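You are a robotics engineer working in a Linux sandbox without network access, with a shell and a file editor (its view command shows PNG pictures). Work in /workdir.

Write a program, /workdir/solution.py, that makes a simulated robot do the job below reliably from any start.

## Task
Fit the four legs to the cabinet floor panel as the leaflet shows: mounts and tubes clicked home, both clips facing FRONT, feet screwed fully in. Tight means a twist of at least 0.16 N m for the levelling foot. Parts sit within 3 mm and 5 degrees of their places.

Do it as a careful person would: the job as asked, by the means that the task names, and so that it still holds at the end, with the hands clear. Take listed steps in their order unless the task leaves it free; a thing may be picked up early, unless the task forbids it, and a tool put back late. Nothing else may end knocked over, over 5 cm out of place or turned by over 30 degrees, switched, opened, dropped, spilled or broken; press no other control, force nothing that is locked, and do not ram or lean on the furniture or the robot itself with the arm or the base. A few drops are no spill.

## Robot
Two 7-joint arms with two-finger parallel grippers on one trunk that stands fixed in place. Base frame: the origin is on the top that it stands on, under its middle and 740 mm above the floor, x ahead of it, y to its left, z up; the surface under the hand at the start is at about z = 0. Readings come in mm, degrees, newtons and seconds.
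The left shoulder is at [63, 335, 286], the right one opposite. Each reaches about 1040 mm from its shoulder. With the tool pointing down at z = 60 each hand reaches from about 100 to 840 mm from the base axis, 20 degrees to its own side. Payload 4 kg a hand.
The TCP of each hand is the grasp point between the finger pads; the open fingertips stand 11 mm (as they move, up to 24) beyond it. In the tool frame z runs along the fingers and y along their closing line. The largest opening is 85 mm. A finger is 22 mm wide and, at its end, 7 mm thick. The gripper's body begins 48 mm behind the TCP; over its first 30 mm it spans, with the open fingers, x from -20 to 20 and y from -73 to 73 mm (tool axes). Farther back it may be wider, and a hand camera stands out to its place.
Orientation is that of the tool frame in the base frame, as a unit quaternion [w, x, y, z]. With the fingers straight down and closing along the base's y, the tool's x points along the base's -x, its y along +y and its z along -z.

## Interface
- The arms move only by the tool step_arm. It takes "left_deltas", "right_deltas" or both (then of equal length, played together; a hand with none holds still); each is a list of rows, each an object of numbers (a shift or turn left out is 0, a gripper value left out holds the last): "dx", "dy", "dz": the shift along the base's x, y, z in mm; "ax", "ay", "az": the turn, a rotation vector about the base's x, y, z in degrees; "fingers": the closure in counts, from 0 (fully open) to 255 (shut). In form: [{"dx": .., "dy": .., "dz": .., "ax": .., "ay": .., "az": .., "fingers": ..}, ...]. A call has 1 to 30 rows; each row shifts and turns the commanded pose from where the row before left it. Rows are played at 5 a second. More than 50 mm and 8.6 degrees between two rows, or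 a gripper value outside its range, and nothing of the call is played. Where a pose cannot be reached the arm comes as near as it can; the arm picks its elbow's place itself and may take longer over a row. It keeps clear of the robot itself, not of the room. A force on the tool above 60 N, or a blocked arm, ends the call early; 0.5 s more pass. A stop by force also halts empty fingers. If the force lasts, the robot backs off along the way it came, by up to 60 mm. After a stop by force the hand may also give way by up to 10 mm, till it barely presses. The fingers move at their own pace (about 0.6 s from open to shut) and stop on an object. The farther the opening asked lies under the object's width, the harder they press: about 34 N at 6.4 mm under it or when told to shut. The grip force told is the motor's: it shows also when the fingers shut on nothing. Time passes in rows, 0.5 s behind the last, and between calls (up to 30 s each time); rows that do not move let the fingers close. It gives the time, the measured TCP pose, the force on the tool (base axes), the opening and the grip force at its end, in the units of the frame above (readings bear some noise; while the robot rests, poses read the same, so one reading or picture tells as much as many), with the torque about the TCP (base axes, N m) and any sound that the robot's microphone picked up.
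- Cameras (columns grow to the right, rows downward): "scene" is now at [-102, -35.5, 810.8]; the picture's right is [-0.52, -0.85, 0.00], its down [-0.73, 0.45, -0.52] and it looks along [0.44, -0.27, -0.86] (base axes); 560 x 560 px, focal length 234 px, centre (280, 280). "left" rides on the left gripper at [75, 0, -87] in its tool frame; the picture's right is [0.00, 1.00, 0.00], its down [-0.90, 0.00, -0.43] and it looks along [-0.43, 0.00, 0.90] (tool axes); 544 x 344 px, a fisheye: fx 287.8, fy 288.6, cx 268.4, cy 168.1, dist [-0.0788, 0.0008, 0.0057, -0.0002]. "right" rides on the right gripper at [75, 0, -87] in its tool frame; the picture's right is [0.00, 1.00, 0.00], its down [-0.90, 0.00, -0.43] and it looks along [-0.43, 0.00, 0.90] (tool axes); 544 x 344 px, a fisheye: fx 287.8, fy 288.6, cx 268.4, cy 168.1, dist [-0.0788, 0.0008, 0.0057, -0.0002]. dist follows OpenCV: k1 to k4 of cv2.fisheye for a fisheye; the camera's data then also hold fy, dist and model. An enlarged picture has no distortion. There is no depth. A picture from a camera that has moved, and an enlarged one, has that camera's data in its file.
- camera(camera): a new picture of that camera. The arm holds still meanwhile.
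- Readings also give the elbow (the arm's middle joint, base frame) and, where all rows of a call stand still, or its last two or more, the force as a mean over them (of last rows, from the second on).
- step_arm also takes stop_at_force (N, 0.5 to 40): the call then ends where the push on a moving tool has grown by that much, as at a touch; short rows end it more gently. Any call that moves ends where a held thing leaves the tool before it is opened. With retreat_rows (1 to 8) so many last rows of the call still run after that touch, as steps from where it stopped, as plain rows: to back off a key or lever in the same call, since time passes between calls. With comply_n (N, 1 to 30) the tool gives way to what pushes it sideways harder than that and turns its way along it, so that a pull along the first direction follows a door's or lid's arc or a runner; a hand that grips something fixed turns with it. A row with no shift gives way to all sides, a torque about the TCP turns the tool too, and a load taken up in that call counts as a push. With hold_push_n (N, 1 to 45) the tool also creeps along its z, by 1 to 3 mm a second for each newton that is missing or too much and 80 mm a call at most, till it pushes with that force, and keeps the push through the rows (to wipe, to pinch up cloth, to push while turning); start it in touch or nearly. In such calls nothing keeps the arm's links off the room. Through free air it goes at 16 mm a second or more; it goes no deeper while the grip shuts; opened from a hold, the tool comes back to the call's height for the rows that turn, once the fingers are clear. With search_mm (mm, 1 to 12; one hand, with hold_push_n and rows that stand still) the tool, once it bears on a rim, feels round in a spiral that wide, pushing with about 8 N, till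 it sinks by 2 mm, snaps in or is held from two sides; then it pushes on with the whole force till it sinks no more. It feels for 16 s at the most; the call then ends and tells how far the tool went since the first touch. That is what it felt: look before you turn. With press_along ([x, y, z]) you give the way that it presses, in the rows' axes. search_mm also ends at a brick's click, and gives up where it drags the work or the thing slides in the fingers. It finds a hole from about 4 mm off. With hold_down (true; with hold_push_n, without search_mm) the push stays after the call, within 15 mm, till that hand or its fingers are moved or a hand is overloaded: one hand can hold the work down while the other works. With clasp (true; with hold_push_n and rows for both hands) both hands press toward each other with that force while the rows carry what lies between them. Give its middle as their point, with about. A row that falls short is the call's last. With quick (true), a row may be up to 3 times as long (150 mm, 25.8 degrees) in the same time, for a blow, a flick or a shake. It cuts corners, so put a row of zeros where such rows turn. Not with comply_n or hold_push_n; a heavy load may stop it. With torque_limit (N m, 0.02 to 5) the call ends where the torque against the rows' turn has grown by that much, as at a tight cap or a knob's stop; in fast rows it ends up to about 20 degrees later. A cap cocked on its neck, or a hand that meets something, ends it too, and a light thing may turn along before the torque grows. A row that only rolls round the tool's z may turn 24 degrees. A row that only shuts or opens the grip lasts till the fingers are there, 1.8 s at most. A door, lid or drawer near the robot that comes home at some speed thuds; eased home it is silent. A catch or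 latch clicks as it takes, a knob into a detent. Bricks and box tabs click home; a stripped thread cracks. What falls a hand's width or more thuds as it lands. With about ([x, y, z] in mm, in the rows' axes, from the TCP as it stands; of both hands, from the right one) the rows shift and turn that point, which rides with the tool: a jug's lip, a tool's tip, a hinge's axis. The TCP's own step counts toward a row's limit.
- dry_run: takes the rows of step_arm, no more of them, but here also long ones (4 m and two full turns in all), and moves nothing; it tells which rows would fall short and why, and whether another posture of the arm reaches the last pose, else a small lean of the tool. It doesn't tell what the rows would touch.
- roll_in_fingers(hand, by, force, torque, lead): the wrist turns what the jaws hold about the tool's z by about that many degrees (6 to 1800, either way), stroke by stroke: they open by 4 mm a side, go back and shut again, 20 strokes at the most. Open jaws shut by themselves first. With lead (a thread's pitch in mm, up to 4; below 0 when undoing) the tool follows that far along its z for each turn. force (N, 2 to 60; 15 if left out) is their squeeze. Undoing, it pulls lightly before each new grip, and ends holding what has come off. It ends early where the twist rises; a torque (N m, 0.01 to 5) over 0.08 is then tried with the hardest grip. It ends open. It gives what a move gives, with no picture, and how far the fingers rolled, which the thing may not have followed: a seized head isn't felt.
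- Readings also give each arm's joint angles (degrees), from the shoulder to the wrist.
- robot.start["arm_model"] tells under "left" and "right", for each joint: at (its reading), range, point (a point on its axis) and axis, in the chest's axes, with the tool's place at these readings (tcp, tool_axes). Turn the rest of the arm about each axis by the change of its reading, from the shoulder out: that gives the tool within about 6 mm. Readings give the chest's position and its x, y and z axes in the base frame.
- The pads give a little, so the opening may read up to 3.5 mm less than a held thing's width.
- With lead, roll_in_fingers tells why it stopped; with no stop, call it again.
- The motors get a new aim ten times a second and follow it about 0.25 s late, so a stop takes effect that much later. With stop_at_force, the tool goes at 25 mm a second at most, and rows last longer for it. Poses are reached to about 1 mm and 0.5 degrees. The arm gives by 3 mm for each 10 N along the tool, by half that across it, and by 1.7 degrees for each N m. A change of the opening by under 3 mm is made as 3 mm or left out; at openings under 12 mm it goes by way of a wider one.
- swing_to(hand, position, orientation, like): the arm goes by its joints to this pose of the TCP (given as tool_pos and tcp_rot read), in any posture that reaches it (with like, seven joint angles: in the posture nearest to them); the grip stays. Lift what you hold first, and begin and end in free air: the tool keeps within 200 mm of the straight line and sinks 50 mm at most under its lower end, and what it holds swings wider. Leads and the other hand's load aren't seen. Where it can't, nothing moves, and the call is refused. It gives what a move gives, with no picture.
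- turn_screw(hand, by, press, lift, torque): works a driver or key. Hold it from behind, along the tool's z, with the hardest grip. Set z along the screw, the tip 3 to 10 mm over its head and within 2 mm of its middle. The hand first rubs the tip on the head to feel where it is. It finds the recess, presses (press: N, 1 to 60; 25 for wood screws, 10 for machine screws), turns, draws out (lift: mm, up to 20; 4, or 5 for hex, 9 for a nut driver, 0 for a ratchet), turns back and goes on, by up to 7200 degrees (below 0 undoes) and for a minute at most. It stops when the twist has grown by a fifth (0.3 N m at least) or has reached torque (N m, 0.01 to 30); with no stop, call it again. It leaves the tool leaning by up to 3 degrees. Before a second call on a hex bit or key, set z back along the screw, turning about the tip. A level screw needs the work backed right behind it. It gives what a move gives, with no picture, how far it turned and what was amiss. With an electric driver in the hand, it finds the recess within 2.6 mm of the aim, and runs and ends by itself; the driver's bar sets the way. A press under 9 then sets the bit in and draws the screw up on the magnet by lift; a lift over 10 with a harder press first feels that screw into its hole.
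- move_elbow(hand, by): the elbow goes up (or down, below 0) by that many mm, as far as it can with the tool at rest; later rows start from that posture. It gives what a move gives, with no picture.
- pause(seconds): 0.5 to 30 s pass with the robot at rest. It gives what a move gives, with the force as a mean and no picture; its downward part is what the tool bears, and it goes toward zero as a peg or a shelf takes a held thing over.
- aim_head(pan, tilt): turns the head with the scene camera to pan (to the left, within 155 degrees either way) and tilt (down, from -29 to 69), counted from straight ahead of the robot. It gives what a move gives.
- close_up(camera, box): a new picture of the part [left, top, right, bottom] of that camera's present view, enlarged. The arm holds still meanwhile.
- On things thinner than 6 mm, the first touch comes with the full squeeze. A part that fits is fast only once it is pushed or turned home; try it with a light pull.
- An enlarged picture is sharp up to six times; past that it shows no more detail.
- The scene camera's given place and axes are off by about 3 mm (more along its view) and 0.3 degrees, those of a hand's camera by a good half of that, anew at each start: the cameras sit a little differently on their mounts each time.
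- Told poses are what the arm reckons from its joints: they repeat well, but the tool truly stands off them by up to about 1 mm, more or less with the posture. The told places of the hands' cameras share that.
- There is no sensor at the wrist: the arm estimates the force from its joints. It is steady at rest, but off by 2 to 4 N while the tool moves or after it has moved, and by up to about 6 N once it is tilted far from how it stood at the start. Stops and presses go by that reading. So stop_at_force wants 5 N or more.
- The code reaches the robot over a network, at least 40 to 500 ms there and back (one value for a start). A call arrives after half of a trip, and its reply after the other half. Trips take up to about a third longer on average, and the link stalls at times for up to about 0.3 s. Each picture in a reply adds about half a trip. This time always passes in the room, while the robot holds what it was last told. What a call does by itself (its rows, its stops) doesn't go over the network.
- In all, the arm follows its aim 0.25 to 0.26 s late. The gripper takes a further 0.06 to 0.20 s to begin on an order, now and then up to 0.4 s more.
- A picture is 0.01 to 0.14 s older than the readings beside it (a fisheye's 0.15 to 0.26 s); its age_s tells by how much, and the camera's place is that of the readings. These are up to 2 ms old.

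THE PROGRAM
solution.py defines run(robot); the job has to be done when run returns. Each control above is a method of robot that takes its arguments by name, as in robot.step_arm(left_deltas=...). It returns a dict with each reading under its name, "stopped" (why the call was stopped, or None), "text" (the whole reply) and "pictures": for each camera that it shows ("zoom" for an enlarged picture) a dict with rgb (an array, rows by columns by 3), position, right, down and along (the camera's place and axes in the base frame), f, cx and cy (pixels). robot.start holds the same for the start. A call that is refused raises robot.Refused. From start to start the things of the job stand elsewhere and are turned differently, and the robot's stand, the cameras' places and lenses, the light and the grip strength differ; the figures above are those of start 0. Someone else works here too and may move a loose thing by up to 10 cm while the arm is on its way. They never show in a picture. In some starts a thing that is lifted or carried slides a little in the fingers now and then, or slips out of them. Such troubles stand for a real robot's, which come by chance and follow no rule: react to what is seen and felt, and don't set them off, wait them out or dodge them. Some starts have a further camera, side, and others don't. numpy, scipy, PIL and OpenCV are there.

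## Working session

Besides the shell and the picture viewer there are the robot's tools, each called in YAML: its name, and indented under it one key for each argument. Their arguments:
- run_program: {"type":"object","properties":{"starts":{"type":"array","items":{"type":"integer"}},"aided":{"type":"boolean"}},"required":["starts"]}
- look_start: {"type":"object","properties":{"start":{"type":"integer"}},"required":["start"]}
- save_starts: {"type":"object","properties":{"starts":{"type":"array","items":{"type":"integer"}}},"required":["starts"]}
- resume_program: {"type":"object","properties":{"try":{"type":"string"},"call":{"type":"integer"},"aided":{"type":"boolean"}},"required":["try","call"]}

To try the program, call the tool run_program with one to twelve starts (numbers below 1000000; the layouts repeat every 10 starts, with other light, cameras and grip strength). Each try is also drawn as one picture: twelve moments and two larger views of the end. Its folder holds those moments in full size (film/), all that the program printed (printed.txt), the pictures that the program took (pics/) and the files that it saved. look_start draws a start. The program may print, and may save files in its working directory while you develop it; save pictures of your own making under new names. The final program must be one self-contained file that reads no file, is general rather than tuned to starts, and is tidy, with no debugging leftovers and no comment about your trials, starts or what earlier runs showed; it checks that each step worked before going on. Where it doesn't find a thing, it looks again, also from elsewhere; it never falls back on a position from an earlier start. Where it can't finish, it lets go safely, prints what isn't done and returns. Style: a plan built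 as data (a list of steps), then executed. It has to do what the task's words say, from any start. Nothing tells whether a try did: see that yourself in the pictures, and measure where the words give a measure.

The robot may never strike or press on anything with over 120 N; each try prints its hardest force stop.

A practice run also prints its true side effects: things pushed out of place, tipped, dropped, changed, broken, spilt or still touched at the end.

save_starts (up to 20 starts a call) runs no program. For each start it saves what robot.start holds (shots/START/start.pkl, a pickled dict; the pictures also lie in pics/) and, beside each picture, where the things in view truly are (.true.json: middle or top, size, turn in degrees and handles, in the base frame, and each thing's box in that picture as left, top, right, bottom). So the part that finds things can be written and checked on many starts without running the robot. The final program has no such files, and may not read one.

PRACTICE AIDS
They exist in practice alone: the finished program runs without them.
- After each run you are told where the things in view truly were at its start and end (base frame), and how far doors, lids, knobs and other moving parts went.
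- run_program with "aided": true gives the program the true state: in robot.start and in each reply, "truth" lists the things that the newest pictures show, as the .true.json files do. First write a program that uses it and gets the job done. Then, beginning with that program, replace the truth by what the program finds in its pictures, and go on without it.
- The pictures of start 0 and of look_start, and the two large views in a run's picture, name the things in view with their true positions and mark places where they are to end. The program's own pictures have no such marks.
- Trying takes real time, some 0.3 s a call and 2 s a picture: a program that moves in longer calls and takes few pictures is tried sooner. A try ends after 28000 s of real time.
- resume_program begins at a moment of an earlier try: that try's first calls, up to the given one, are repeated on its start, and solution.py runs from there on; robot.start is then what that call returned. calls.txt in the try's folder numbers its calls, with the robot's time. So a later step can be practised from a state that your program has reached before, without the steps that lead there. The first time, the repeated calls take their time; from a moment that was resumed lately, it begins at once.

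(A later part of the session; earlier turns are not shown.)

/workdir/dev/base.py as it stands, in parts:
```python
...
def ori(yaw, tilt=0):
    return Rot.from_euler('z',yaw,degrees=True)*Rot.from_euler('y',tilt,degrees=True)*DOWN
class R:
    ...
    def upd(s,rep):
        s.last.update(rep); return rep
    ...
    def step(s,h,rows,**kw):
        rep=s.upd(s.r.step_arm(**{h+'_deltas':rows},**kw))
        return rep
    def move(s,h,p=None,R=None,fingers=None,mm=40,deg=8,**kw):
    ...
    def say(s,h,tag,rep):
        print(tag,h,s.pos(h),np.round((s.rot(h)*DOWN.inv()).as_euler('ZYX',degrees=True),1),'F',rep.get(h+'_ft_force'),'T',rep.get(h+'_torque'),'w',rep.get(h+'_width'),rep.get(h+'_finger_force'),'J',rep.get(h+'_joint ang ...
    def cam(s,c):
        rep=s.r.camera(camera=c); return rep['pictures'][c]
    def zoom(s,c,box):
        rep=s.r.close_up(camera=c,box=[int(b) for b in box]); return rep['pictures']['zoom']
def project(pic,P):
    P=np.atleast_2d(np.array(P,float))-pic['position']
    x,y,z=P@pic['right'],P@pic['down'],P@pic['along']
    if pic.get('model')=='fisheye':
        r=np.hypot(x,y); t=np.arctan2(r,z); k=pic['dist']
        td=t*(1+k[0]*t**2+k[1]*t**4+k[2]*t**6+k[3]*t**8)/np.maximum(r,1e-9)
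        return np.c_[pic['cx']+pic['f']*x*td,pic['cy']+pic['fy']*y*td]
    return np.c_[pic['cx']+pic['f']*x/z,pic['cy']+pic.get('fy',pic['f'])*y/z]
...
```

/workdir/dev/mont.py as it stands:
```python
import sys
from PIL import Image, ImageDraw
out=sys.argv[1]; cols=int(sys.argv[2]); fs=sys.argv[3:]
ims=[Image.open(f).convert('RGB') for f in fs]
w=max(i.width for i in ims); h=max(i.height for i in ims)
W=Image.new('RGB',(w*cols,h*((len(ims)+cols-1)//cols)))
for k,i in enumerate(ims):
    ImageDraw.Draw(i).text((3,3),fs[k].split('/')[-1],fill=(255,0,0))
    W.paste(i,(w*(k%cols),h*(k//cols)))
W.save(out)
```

View /workdir/pics/m.png

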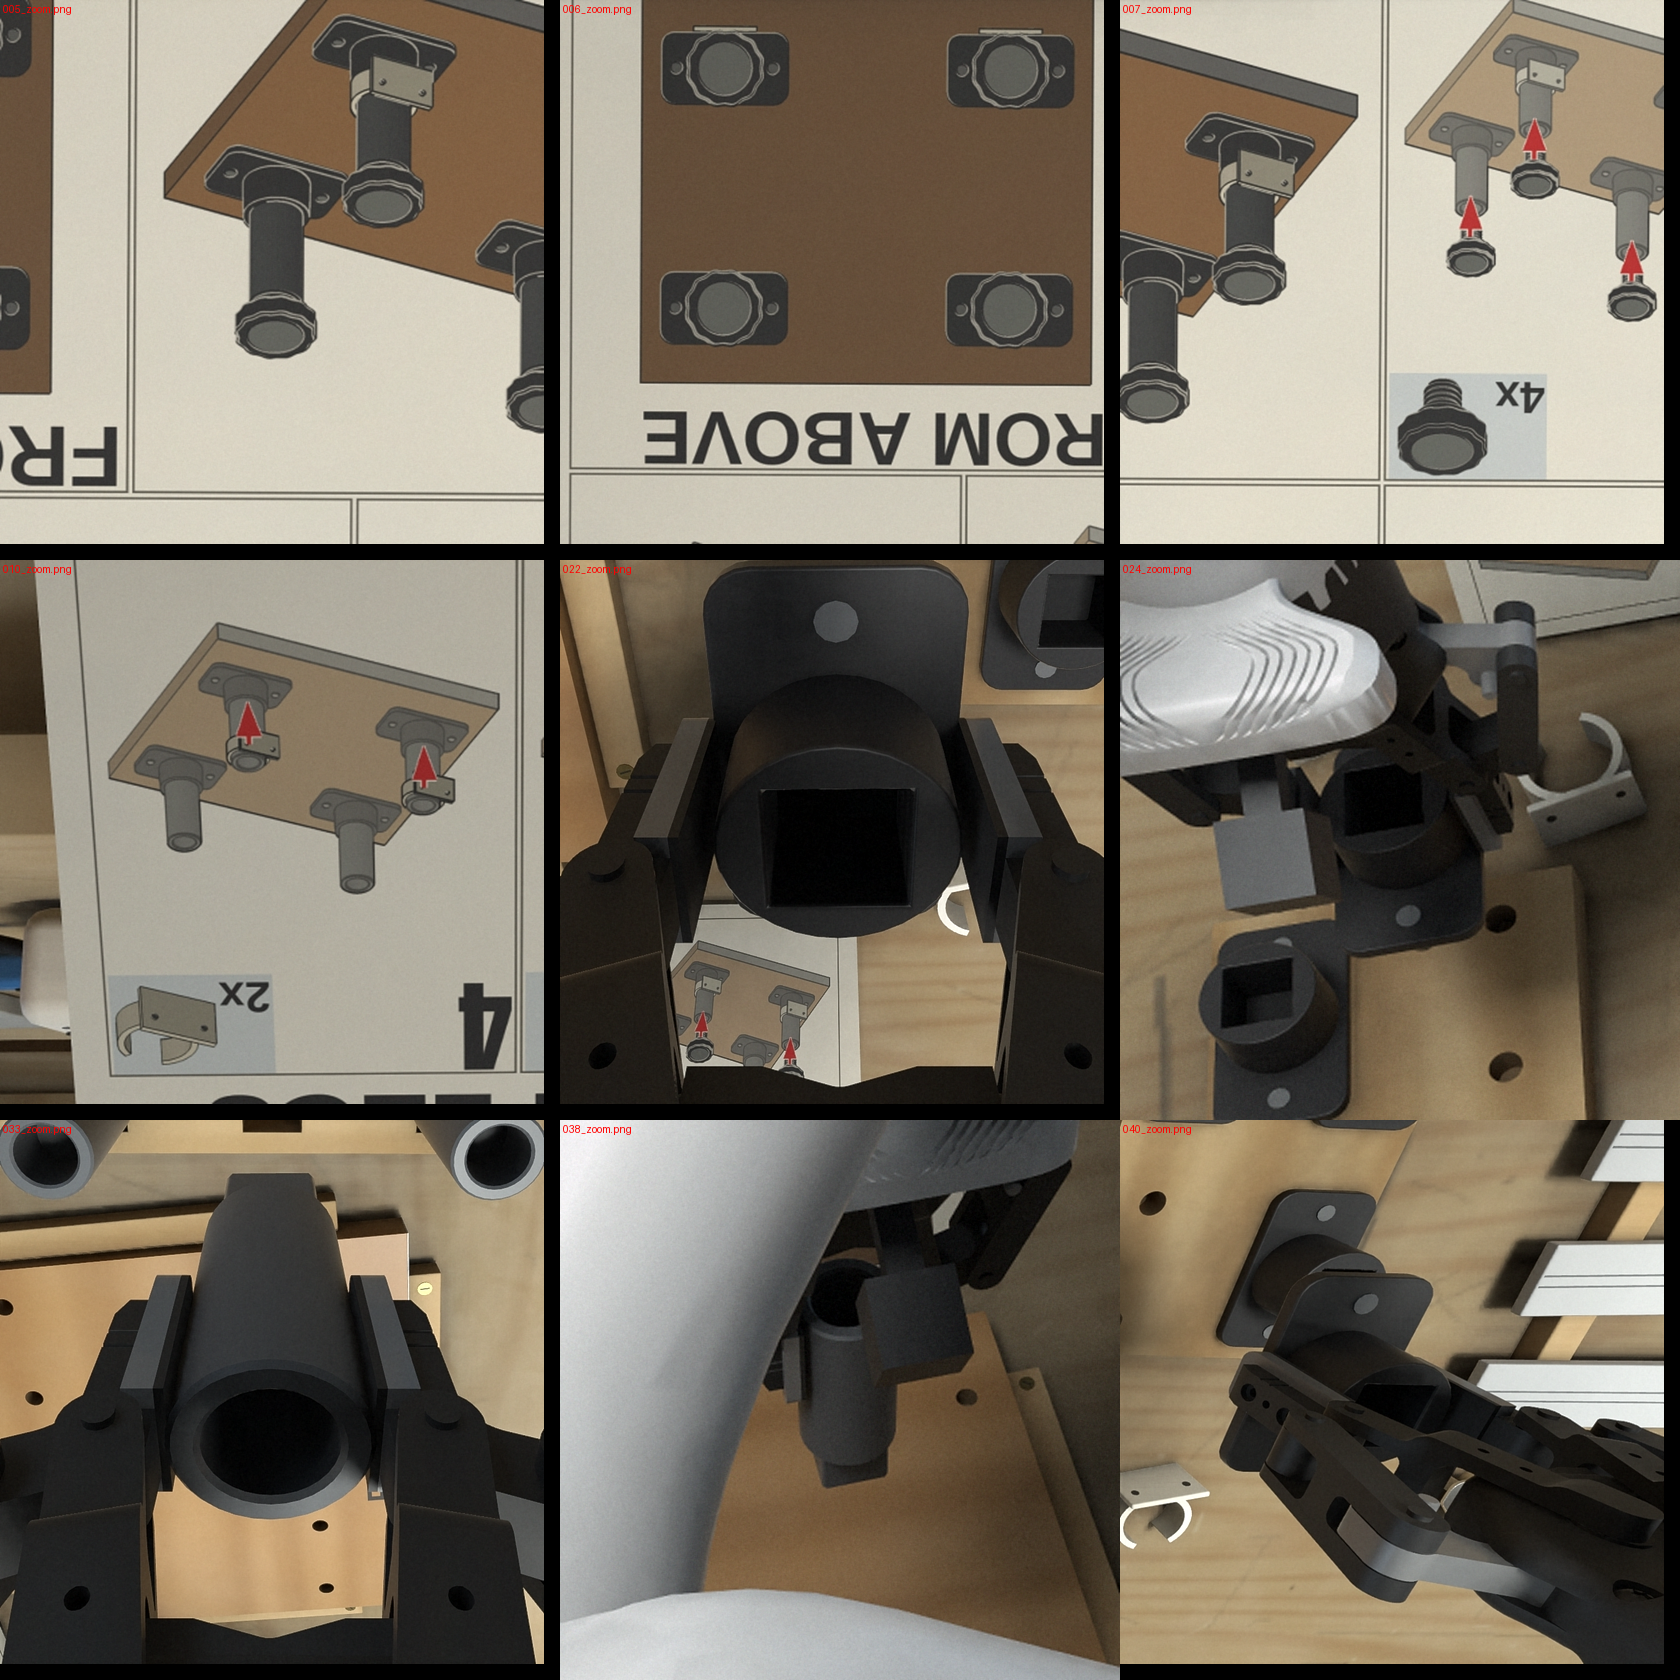

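View /workdir/pics/m2.png

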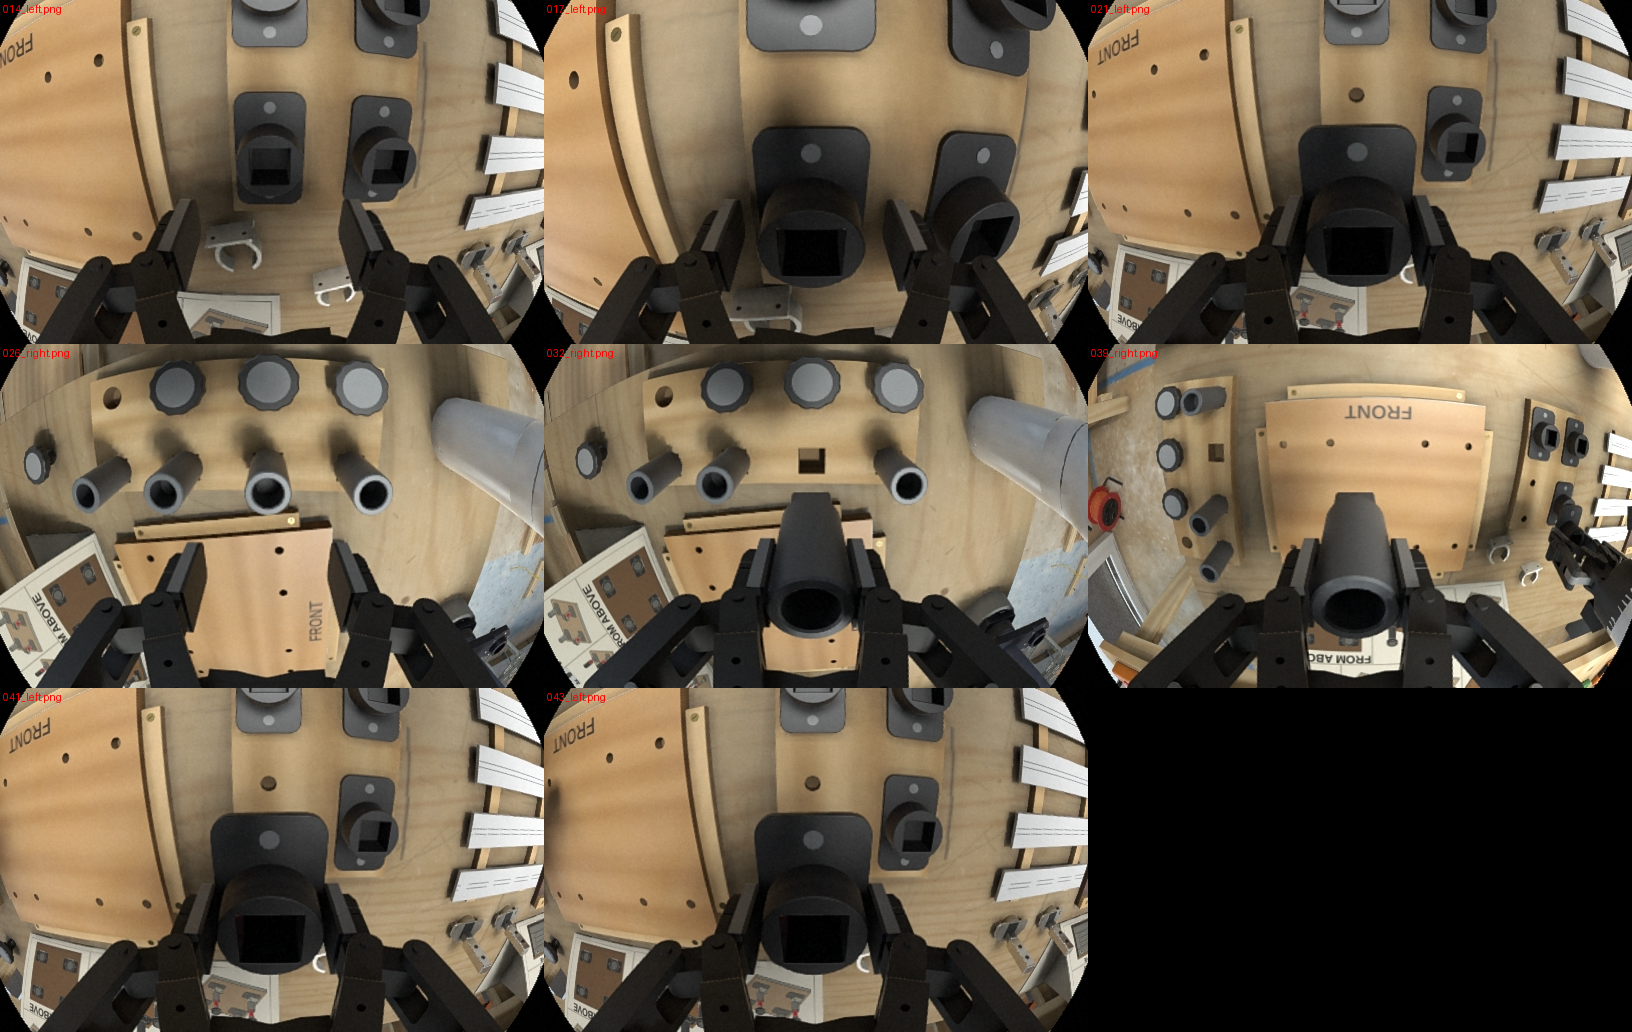

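```bash
cd /workdir; cat > dev/util.py <<'EOF'
import numpy as np, cv2, json, sys
sys.path.insert(0,'/workdir/dev')
from base import project
def load(path):
    path=path.replace('.png','').replace('.json','')
    p=json.load(open(path+'.json'))
    for k in ('position','right','down','along'): p[k]=np.array(p[k])
    p['rgb']=cv2.imread(path+'.png')[:,:,::-1].copy()
    return p
def ortho(pic,c,z,half,res):
    n=int(2*half*res); g=(np.arange(n)-(n-1)/2)/res
    X,Y=np.meshgrid(c[0]-g,c[1]-g,indexing='ij')
    uv=project(pic,np.c_[X.ravel(),Y.ravel(),np.full(n*n,z)]).reshape(n,n,2).astype(np.float32)-0.5
    return cv2.remap(pic['rgb'],uv[...,0],uv[...,1],cv2.INTER_CUBIC)
def grid(im,half,res,step=10,gamma=1):
    im=(255*(im/255.)**gamma).astype(np.uint8).copy(); n=im.shape[0]
    o=im.copy()
    for k in range(-int(half//step),int(half//step)+1):
        a=int(round((n-1)/2-k*step*res))
        cv2.line(o,(a,0),(a,n),(255,0,0),1); cv2.line(o,(0,a),(n,a),(255,0,0),1)
        cv2.putText(im,str(k*step),(a+1,10),0,0.35,(255,255,0)); cv2.putText(im,str(k*step),(0,a-1),0,0.35,(255,255,0))
    return cv2.addWeighted(im,0.75,o,0.25,0)
def save(n,im): cv2.imwrite('/workdir/pics/'+n+'.png',im[:,:,::-1])
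EOF
cat > dev/t1.py <<'EOF'
from util import *
d='/workdir/runs/003_start2/pics/'
a=grid(ortho(load(d+'003_zoom'),(370,-80),19,170,2.4),170,2.4,20)
b=grid(ortho(load(d+'007_zoom'),(262,178),48,51,8),51,8,10,0.7)
c=grid(ortho(load(d+'007_zoom'),(262,178),24,51,8),51,8,10,0.7)
e=grid(ortho(load(d+'014_zoom'),(474,140),28,34,12),34,12,5)
save('m',np.vstack([np.hstack([a,b]),np.hstack([c,e])]))
EOF
cd dev; python3 t1.py
```

```text
(no output)
```

View /workdir/pics/m.png

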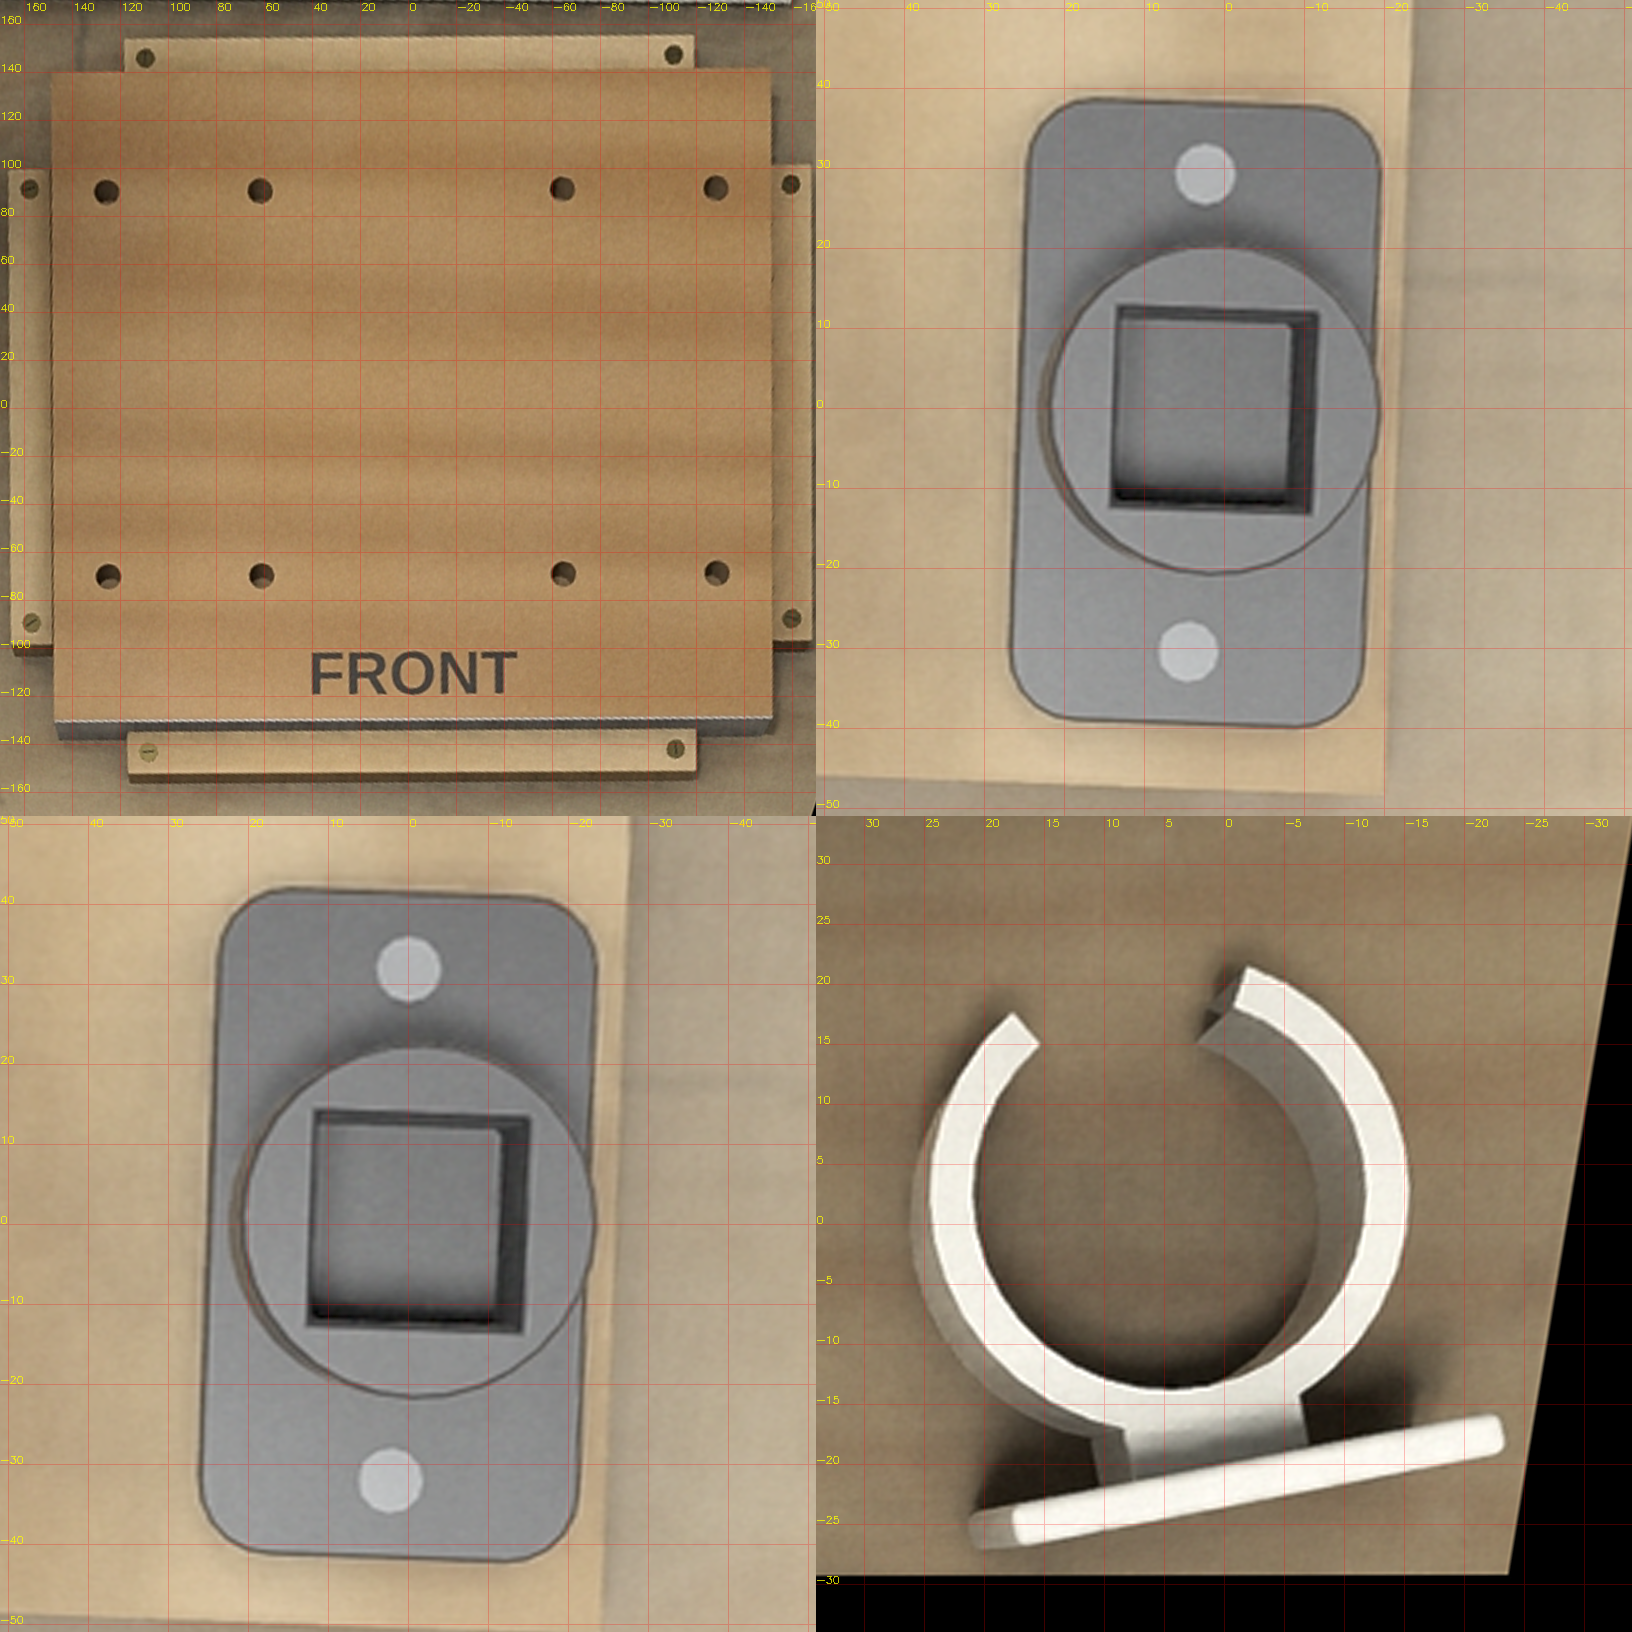

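```bash
cd /workdir; cat >> dev/base.py <<'EOF'
def extra(rep):
    return [l for l in rep['text'].split('\n') if not l.startswith(('left_','right_','chest','head','clock','left joints','right joints'))]
def do(s,h,rows,tag='do',**kw):
    rep=s.step(h,rows,**kw); s.say(h,tag,rep); print('   ',extra(rep)); return rep
def look(s,h,P,half=50):
    p=s.cam(h); u,v=project(p,P)[0]; H,W=p['rgb'].shape[:2]
    u=np.clip(u,half,W-half); v=np.clip(v,half,H-half)
    return s.zoom(h,[u-half,v-half,u+half,v+half])
EOF
sed -i "s/'text','pictures','truth'))/'text','pictures','truth','left joints','right joints'))/" dev/base.py
cat dev/base.py > solution.py; cat >> solution.py <<'EOF'
def run(robot):
    s=R(robot)
    s.move('left',[376,174,300],ori(-2),fingers=60)
    s.move('left',[376,174,90],ori(-2),fingers=60)
    s.move('left',[376,174,48.5],ori(-2),mm=20,stop_at_force=15)
    do(s,'left',[{'fingers':255}],'grip')
    s.move('left',[376,174,70],ori(-2),mm=8)
    s.move('left',[376,174,130],ori(-2),mm=30)
    look(s,'left',[376,174,120],100)
    s.move('left',[295,15,130],ori(90),mm=30)
    s.move('left',[295,15,70],ori(90),mm=20)
    look(s,'left',[295,15,50],100)
    s.move('left',[295,15,62],ori(90),mm=20)
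    do(s,'left',[{'dz':-2}]*8,stop_at_force=6)
    do(s,'left',[{}]*5,hold_push_n=10)
    look(s,'left',[295,15,50],100)
    do(s,'left',[{}]*5,hold_push_n=30,search_mm=3)
    look(s,'left',[295,15,50],100)
    do(s,'left',[{'dz':1}]*5,stop_at_force=8)
    do(s,'left',[{'fingers':60}],'open')
    s.move('left',[295,15,160])
    look(s,'left',[295,15,40],50)
    s.move('left',[350,250,250],ori(45))
    s.move('right',[297,-308,200],ori(-6+90),fingers=80)
    s.move('right',[297,-308,85],ori(-6+90),mm=20)
    do(s,'right',[{'fingers':255}],'grip')
    s.move('right',[297,-308,120],ori(-6+90),mm=8)
    s.move('right',[297,-308,220],ori(-6+90),mm=30)
    s.move('right',[295,15,220],ori(180),mm=30)
    s.move('right',[295,15,135],ori(180),mm=30)
    look(s,'right',[295,15,70],100)
    s.move('right',[295,15,127],ori(180),mm=30)
    do(s,'right',[{'dz':-2}]*15,stop_at_force=6)
    do(s,'right',[{}]*5,hold_push_n=10)
    look(s,'right',[295,15,70],100)
    do(s,'right',[{}]*5,hold_push_n=30,search_mm=3)
    look(s,'right',[295,15,70],100)
    do(s,'right',[{'dz':1}]*5,stop_at_force=8)
    do(s,'right',[{'fingers':80}],'open')
    s.move('right',[295,15,220])
    look(s,'right',[295,15,100],50)
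    s.move('right',[350,-300,250],ori(90))
    look(s,'scene',[295,15,60],20)
EOF
```

```text
(no output)
```

run_program:
  starts: [2]
  aided: true

```text
start 2: the program ran to its end; ended at 82 s after 51 calls; force stops 0; side effects: none; picture: runs/005_start2/film.png
truly, at the start (base frame, mm): toe kick clip middle [474.0, 140.0, 14.0], turned -79.0 degrees; toe kick clip middle [538.0, 238.0, 14.0], turned -77.0 degrees; leg mount middle [376.0, 174.0, 28.0], turned -2.0 degrees; leg tube middle [456.0, -325.0, 55.0], turned -96.0 degrees; levelling foot middle [589.0, -360.0, 22.0], turned 108.0 degrees; leg mount middle [379.0, 254.0, 28.0], turned -2.0 degrees; leg tube middle [377.0, -316.0, 55.0], turned -96.0 degrees; levelling foot middle [368.0, -396.0, 30.0], turned -96.0 degrees; leg mount middle [262.0, 178.0, 28.0], turned -2.0 degrees; leg tube middle [297.0, -308.0, 55.0], turned -96.0 degrees; levelling foot middle [289.0, -387.0, 30.0], turned -96.0 degrees; leg mount middle [265.0, 258.0, 28.0], turned -2.0 degrees; leg tube middle [218.0, -300.0, 55.0], turned -96.0 degrees; levelling foot middle [209.0, -379.0, 30.0], turned -96.0 degrees; leaflet middle [642.0, -33.0, 133.0], turned -91.0 degrees; cabinet floor panel middle [370.0, -80.0, 10.0], turned -90.0 degrees
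truly, at the end (base frame, mm): toe kick clip middle [474.0, 140.0, 14.0], turned -79.0 degrees; toe kick clip middle [538.0, 238.0, 14.0], turned -77.0 degrees; leg mount middle [294.0, 14.0, 28.0], turned 91.0 degrees; leg tube middle [456.0, -325.0, 55.0], turned -96.0 degrees; levelling foot middle [589.0, -360.0, 22.0], turned 108.0 degrees; leg mount middle [379.0, 254.0, 28.0], turned -2.0 degrees; leg tube middle [377.0, -316.0, 55.0], turned -96.0 degrees; levelling foot middle [368.0, -396.0, 30.0], turned -96.0 degrees; leg mount middle [262.0, 178.0, 28.0], turned -2.0 degrees; leg tube middle [294.0, 14.0, 74.0], turned 1.0 degrees; levelling foot middle [289.0, -387.0, 30.0], turned -96.0 degrees; leg mount middle [265.0, 258.0, 28.0], turned -2.0 degrees; leg tube middle [218.0, -300.0, 55.0], turned -96.0 degrees; levelling foot middle [209.0, -379.0, 30.0], turned -96.0 degrees; drilled block middle [333.0, -352.0, 15.0], turned -96.0 degrees; drilled board middle [320.0, 216.0, 10.0], turned -92.0 degrees
2] w 34.0 27.9 J [-2.2, 10.6, -8.2, 138.6, 2.9, 30.6, -104.1] stop None t 44.5 {}
move right [ 296.8 -308.3  219.7] [84.1 -0.2 -0.2] F [-1.7, 2.2, -4.1] T [-0.46, -0.3, -0.04] w 34.0 28.3 J [-3.6, -3.0, -7.9, 127.2, -0.7, 55.6, -99.8] stop None t 46.0 {}
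move right [294.6  14.5 219.5] [179.9   0.3  -0. ] F [0.8, 0.2, -1.3] T [-0.04, 0.2, 0.0] w 34.0 27.3 J [28.5, 24.4, -38.5, 98.6, 17.3, 62.8, -72.5] stop None t 49.0 {}
move right [295.2  15.5 135. ] [ 1.798e+02 -3.000e-01  1.000e-01] F [1.5, 1.7, -1.4] T [-0.3, 0.2, 0.09] w 34.0 28.2 J [31.1, 31.9, -35.3, 105.5, 23.1, 50.1, -77.7] stop None t 50.2 {}
move right [295.3  14.5 127.3] [-179.7    0.2    0.2] F [0.6, 1.4, 0.2] T [-0.33, 0.06, 0.14] w 34.0 27.8 J [31.8, 32.4, -34.6, 106.4, 24.2, 48.7, -78.3] stop None t 51.4 {}
do right [294.9  15.1 104.2] [-1.795e+02  1.000e-01 -1.000e-01] F [0.3, 1.6, -0.4] T [-0.25, 0.13, 0.09] w 34.0 27.8 J [33.0, 34.5, -32.8, 108.1, 25.9, 44.7, -79.5] stop stopped in row 15 (right hand): the force on the tool changed by as much as was asked; the commanded pose now lies on the row's line, as far along as the tool got t 55.0 {}
    ["stopped in row 15 (right hand): the force on the tool changed by as much as was asked; the commanded pose now lies on the row's line, as far along as the tool got"]
do right [294.9  15.1 103.9] [-1.795e+02  1.000e-01 -2.000e-01] F [-0.7, 0.6, 9.9] T [-0.37, 0.19, 0.06] w 34.0 27.7 J [33.1, 34.5, -32.7, 108.1, 25.9, 44.6, -79.5] stop None t 56.6 {}
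    []
do right [294.6  15.1 103.9] [179.1   0.5  -0.3] F [2.1, 4.4, 7.0] T [-0.2, 0.12, 0.08] w 34.0 27.7 J [34.6, 33.7, -30.3, 108.6, 24.2, 43.5, -79.4] stop None t 73.8 {'the right tool went since the first touch': [-0.4, 0.0, 0.0]}
    ['the right tool went since the first touch: [-0.4, 0.0, 0.0]']
do right [293.3  13.7 104.9] [-179.9    0.3   -0.2] F [1.4, 3.6, -1.8] T [-0.17, 0.2, 0.03] w 34.0 27.1 J [34.5, 33.6, -30.6, 108.6, 24.2, 43.9, -78.4] stop None t 75.8 {}
    []
open right [293.2  13.  105. ] [-179.9    0.2    0.3] F [0.2, 1.1, -0.8] T [-0.28, 0.12, 0.02] w 58.8 0.1 J [34.6, 33.7, -30.6, 108.3, 24.2, 44.6, -78.4] stop None t 77.0 {}
    []
move right [294.3  15.2 220.5] [-1.799e+02  2.000e-01  1.000e-01] F [0.6, 0.7, -2.1] T [-0.32, 0.08, -0.1] w 58.8 0.0 J [30.7, 23.7, -35.2, 98.3, 15.5, 62.8, -70.7] stop None t 78.3 {}
move right [ 350.  -300.6  249.8] [90.2 -0.2  0.1] F [-0.5, 2.1, -1.5] T [-0.45, 0.01, 0.04] w 58.8 0.1 J [-1.4, 2.1, -6.9, 115.8, 0.1, 62.2, -95.5] stop None t 81.8 {}
```

```bash
cd /workdir; sed 's/ J \[[^]]*\]//' runs/005_start2/printed.txt | cut -c1-260 | head -28; python3 dev/mont.py pics/m.png 3 $(ls runs/005_start2/pics/*zoom*.png | tail -9)
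```

```text
move left [375.5 174.1 300.2] [-1.9 -0.5 -0.1] F [-0.3, 1.2, 2.2] T [0.01, -0.09, 0.23] w 65.2 0.0 stop None t 2.2 {}
move left [376.3 173.9  89.8] [-1.9  0.6  0.2] F [-0.8, 1.4, 1.5] T [-0.13, -0.18, 0.3] w 65.2 0.2 stop None t 4.1 {}
move left [376.1 173.4  48.6] [-1.9  0.1  0.1] F [0.7, -1.5, 1.5] T [0.26, 0.16, 0.19] w 65.2 0.1 stop None t 6.3 {}
grip left [376.  173.5  48.3] [-1.9  0.   0.1] F [0.6, -1.2, 1.3] T [0.22, 0.12, 0.19] w 41.5 27.8 stop None t 7.6 {}
    []
move left [376.1 174.4  70.5] [-2.5 -0.  -0.5] F [1.4, -1.3, 0.2] T [0.29, 0.1, 0.21] w 41.5 28.0 stop None t 8.8 {}
move left [375.7 174.5 129.9] [-1.9 -0.1  0.1] F [-0.4, 1.0, 2.3] T [0.01, -0.06, 0.16] w 41.5 27.3 stop None t 9.8 {}
move left [295.1  14.3 129.7] [90.  -0.2  0.1] F [1.1, 1.3, -1.1] T [0.04, 0.18, 0.19] w 41.5 27.7 stop None t 13.2 {}
move left [295.6  14.7  70.4] [90.4  0.   0. ] F [-0.5, 1.0, 1.6] T [-0.14, 0.05, 0.16] w 41.5 27.2 stop None t 14.4 {}
move left [294.6  15.7  61.6] [89.8  0.   0.2] F [-1.0, 0.1, 0.9] T [0.07, -0.15, 0.23] w 41.5 28.3 stop None t 15.6 {}
do left [294.8  15.1  49.3] [89.8  0.2 -0. ] F [0.0, 0.4, 3.0] T [-0.06, 0.07, 0.25] w 41.5 28.3 stop stopped in row 8 (left hand): the force on the tool changed by as much as was asked; the commanded pose now lies on the row's line, as far along as the tool g
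    ["stopped in row 8 (left hand): the force on the tool changed by as much as was asked; the commanded pose now lies on the row's line, as far along as the tool got"]
do left [294.9  14.9  49.2] [89.8  0.2 -0. ] F [-0.8, 1.5, 9.4] T [-0.01, 0.12, 0.25] w 41.5 27.5 stop None t 19.5 {}
    []
do left [295.5  15.8  48.3] [90.8  0.5  0.2] F [0.5, -1.2, 2.6] T [0.21, 0.17, 0.12] w 41.5 27.6 stop stopped in row 5 (left hand): it sank and bears again, or is held from two sides; the commanded pose is now the measured one t 28.7 {'the left tool went since
    ['the left tool went since the first touch: [0.4, 1.1, -1.2]', 'heard: snap', 'stopped in row 5 (left hand): it sank and bears again, or is held from two sides; the commanded pose is now the measured one']
do left [295.1  15.8  48.3] [90.8  0.5  0.2] F [1.7, -0.3, -1.6] T [0.18, 0.35, 0.19] w 41.5 27.9 stop stopped in row 5 (left hand): the force on the tool changed by as much as was asked; the commanded pose now lies on the row's line, as far along as the tool 
    ["stopped in row 5 (left hand): the force on the tool changed by as much as was asked; the commanded pose now lies on the row's line, as far along as the tool got"]
open left [295.1  15.8  48.3] [90.8  0.6  0.2] F [1.9, 0.0, 2.8] T [0.21, 0.37, 0.17] w 65.5 0.2 stop None t 32.5 {}
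    []
move left [296.1  15.2 162. ] [90.8  0.7  0.1] F [0.6, 0.9, 1.4] T [0.02, 0.13, 0.1] w 65.5 0.1 stop None t 33.8 {}
move left [348.6 249.7 250.2] [45.3 -0.2  0.2] F [-0.1, 1.4, 1.6] T [-0.18, 0.06, 0.16] w 65.5 0.1 stop None t 36.4 {}
move right [ 296.5 -307.   200.9] [84.   0.2 -0. ] F [0.7, 0.4, -0.6] T [-0.22, 0.07, 0.0] w 58.0 0.1 stop None t 39.2 {}
move right [ 297.8 -308.6   84.5] [83.8 -0.1  0.2] F [0.6, 0.4, -0.5] T [-0.19, 0.11, 0.01] w 58.0 0.1 stop None t 41.1 {}
grip right [ 297.7 -308.6   84.7] [83.9 -0.1  0.2] F [0.3, -0.1, -1.0] T [-0.14, 0.06, 0.02] w 34.0 27.1 stop None t 42.9 {}
    []
move right [ 297.2 -308.1  120.6] [84.2 -0.1 -0.4] F [0.9, 1.2, -3.5] T [-0.27, 0.24, -0.12] w 34.0 27.9 stop None t 44.5 {}
move right [ 296.8 -308.3  219.7] [84.1 -0.2 -0.2] F [-1.7, 2.2, -4.1] T [-0.46, -0.3, -0.04] w 34.0 28.3 stop None t 46.0 {}
```

View /workdir/pics/m.png

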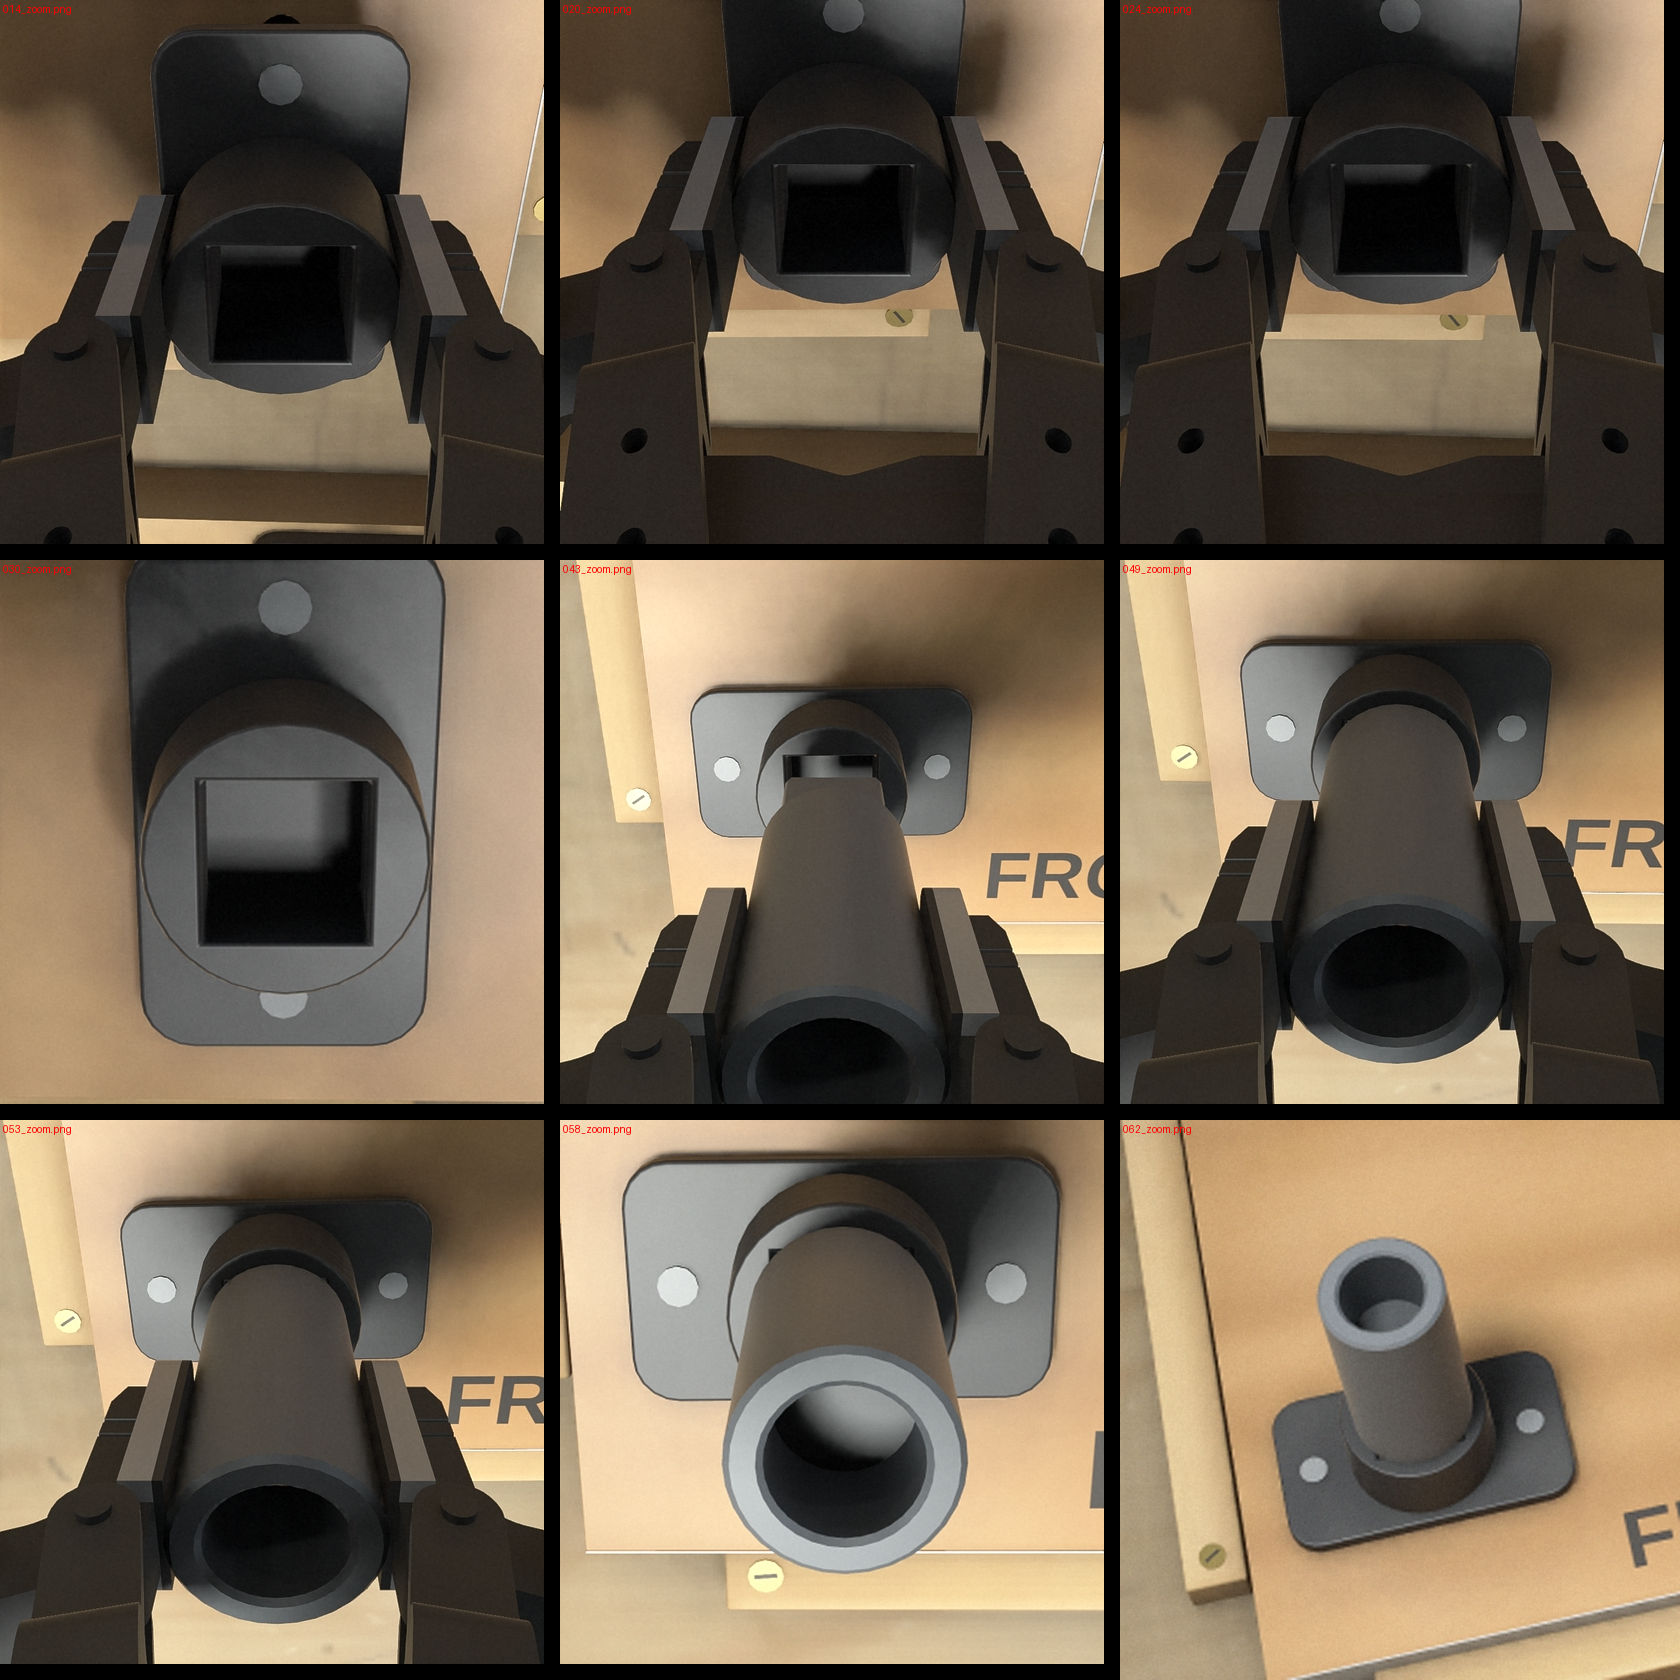

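```bash
cd /workdir; tail -18 runs/005_start2/calls.txt; cat dev/base.py > solution.py; cat >> solution.py <<'EOF'
def run(robot):
    s=R(robot)
    do(s,'right',[{}]*5,hold_push_n=16)
    do(s,'right',[{}]*5,hold_push_n=22)
    do(s,'right',[{}]*5,hold_push_n=30)
    do(s,'right',[{'dz':1}]*5,stop_at_force=8)
    do(s,'right',[{'fingers':80}],'open')
    s.move('right',[295,15,220])
    s.move('right',[350,-300,250],ori(90))
    a=np.radians(11); c=np.array([474,140])+2.5*np.array([np.cos(a),np.sin(a)])
    s.move('left',[*c,150],ori(11),fingers=60)
    look(s,'left',[*c,20],50)
    s.move('left',[*c,30],ori(11),mm=20)
    do(s,'left',[{'fingers':140}]*3,'grip')
    look(s,'left',[*c,20],100)
    do(s,'left',[{'fingers':255}],'grip')
    s.move('left',[*c,180],ori(11),mm=20)
    look(s,'left',[*c,170],100)
    s.move('left',[295,15,180],ori(0),mm=30)
    s.move('left',[295,15,153],ori(0),mm=20)
    look(s,'left',[295,15,130],100)
    do(s,'left',[{'dz':-2}]*15,stop_at_force=6)
    look(s,'left',[295,15,130],100)
    do(s,'left',[{'dz':-3}]*20,stop_at_force=8)
    look(s,'left',[295,15,110],100)
    look(s,'scene',[295,15,80],20)
    do(s,'left',[{}]*5,hold_push_n=12)
    look(s,'left',[295,15,110],100)
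    do(s,'left',[{'fingers':60}],'open')
    s.move('left',[295,15,220])
    look(s,'left',[295,15,80],50)
    s.move('left',[350,250,250],ori(45))
    look(s,'scene',[295,15,80],20)
    s.move('right',[289,-387,150],ori(180),fingers=30)
    look(s,'right',[289,-387,50],50)
    s.move('right',[289,-387,57],ori(180),mm=20)
    do(s,'right',[{'fingers':255}],'grip')
    s.move('right',[289,-387,220],ori(180),mm=20)
    look(s,'right',[289,-387,200],100)
    s.move('right',[295,15,220],ori(180),mm=30)
    s.move('right',[295,15,172],ori(180),mm=20)
    look(s,'scene',[295,15,130],20)
    look(s,'right',[295,15,150],100)
    do(s,'right',[{'dz':-2}]*20,stop_at_force=6)
    look(s,'scene',[295,15,130],20)
    rep=s.upd(robot.roll_in_fingers(hand='right',by=720,force=20,torque=0.25,lead=3)); s.say('right','roll',rep); print(extra(rep))
    look(s,'scene',[295,15,130],20)
EOF
```

```text
34 50.4 s camera
35 50.6 s close_up
36 51.4 s step_arm
37 55.0 s step_arm
38 56.6 s step_arm
39 56.7 s camera
40 56.9 s close_up
41 73.8 s step_arm
42 73.9 s camera
43 74.1 s close_up
44 75.8 s step_arm
45 77.0 s step_arm
46 78.3 s step_arm
47 78.4 s camera
48 78.6 s close_up
49 81.8 s step_arm
50 81.9 s camera
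51 82.1 s close_up
```

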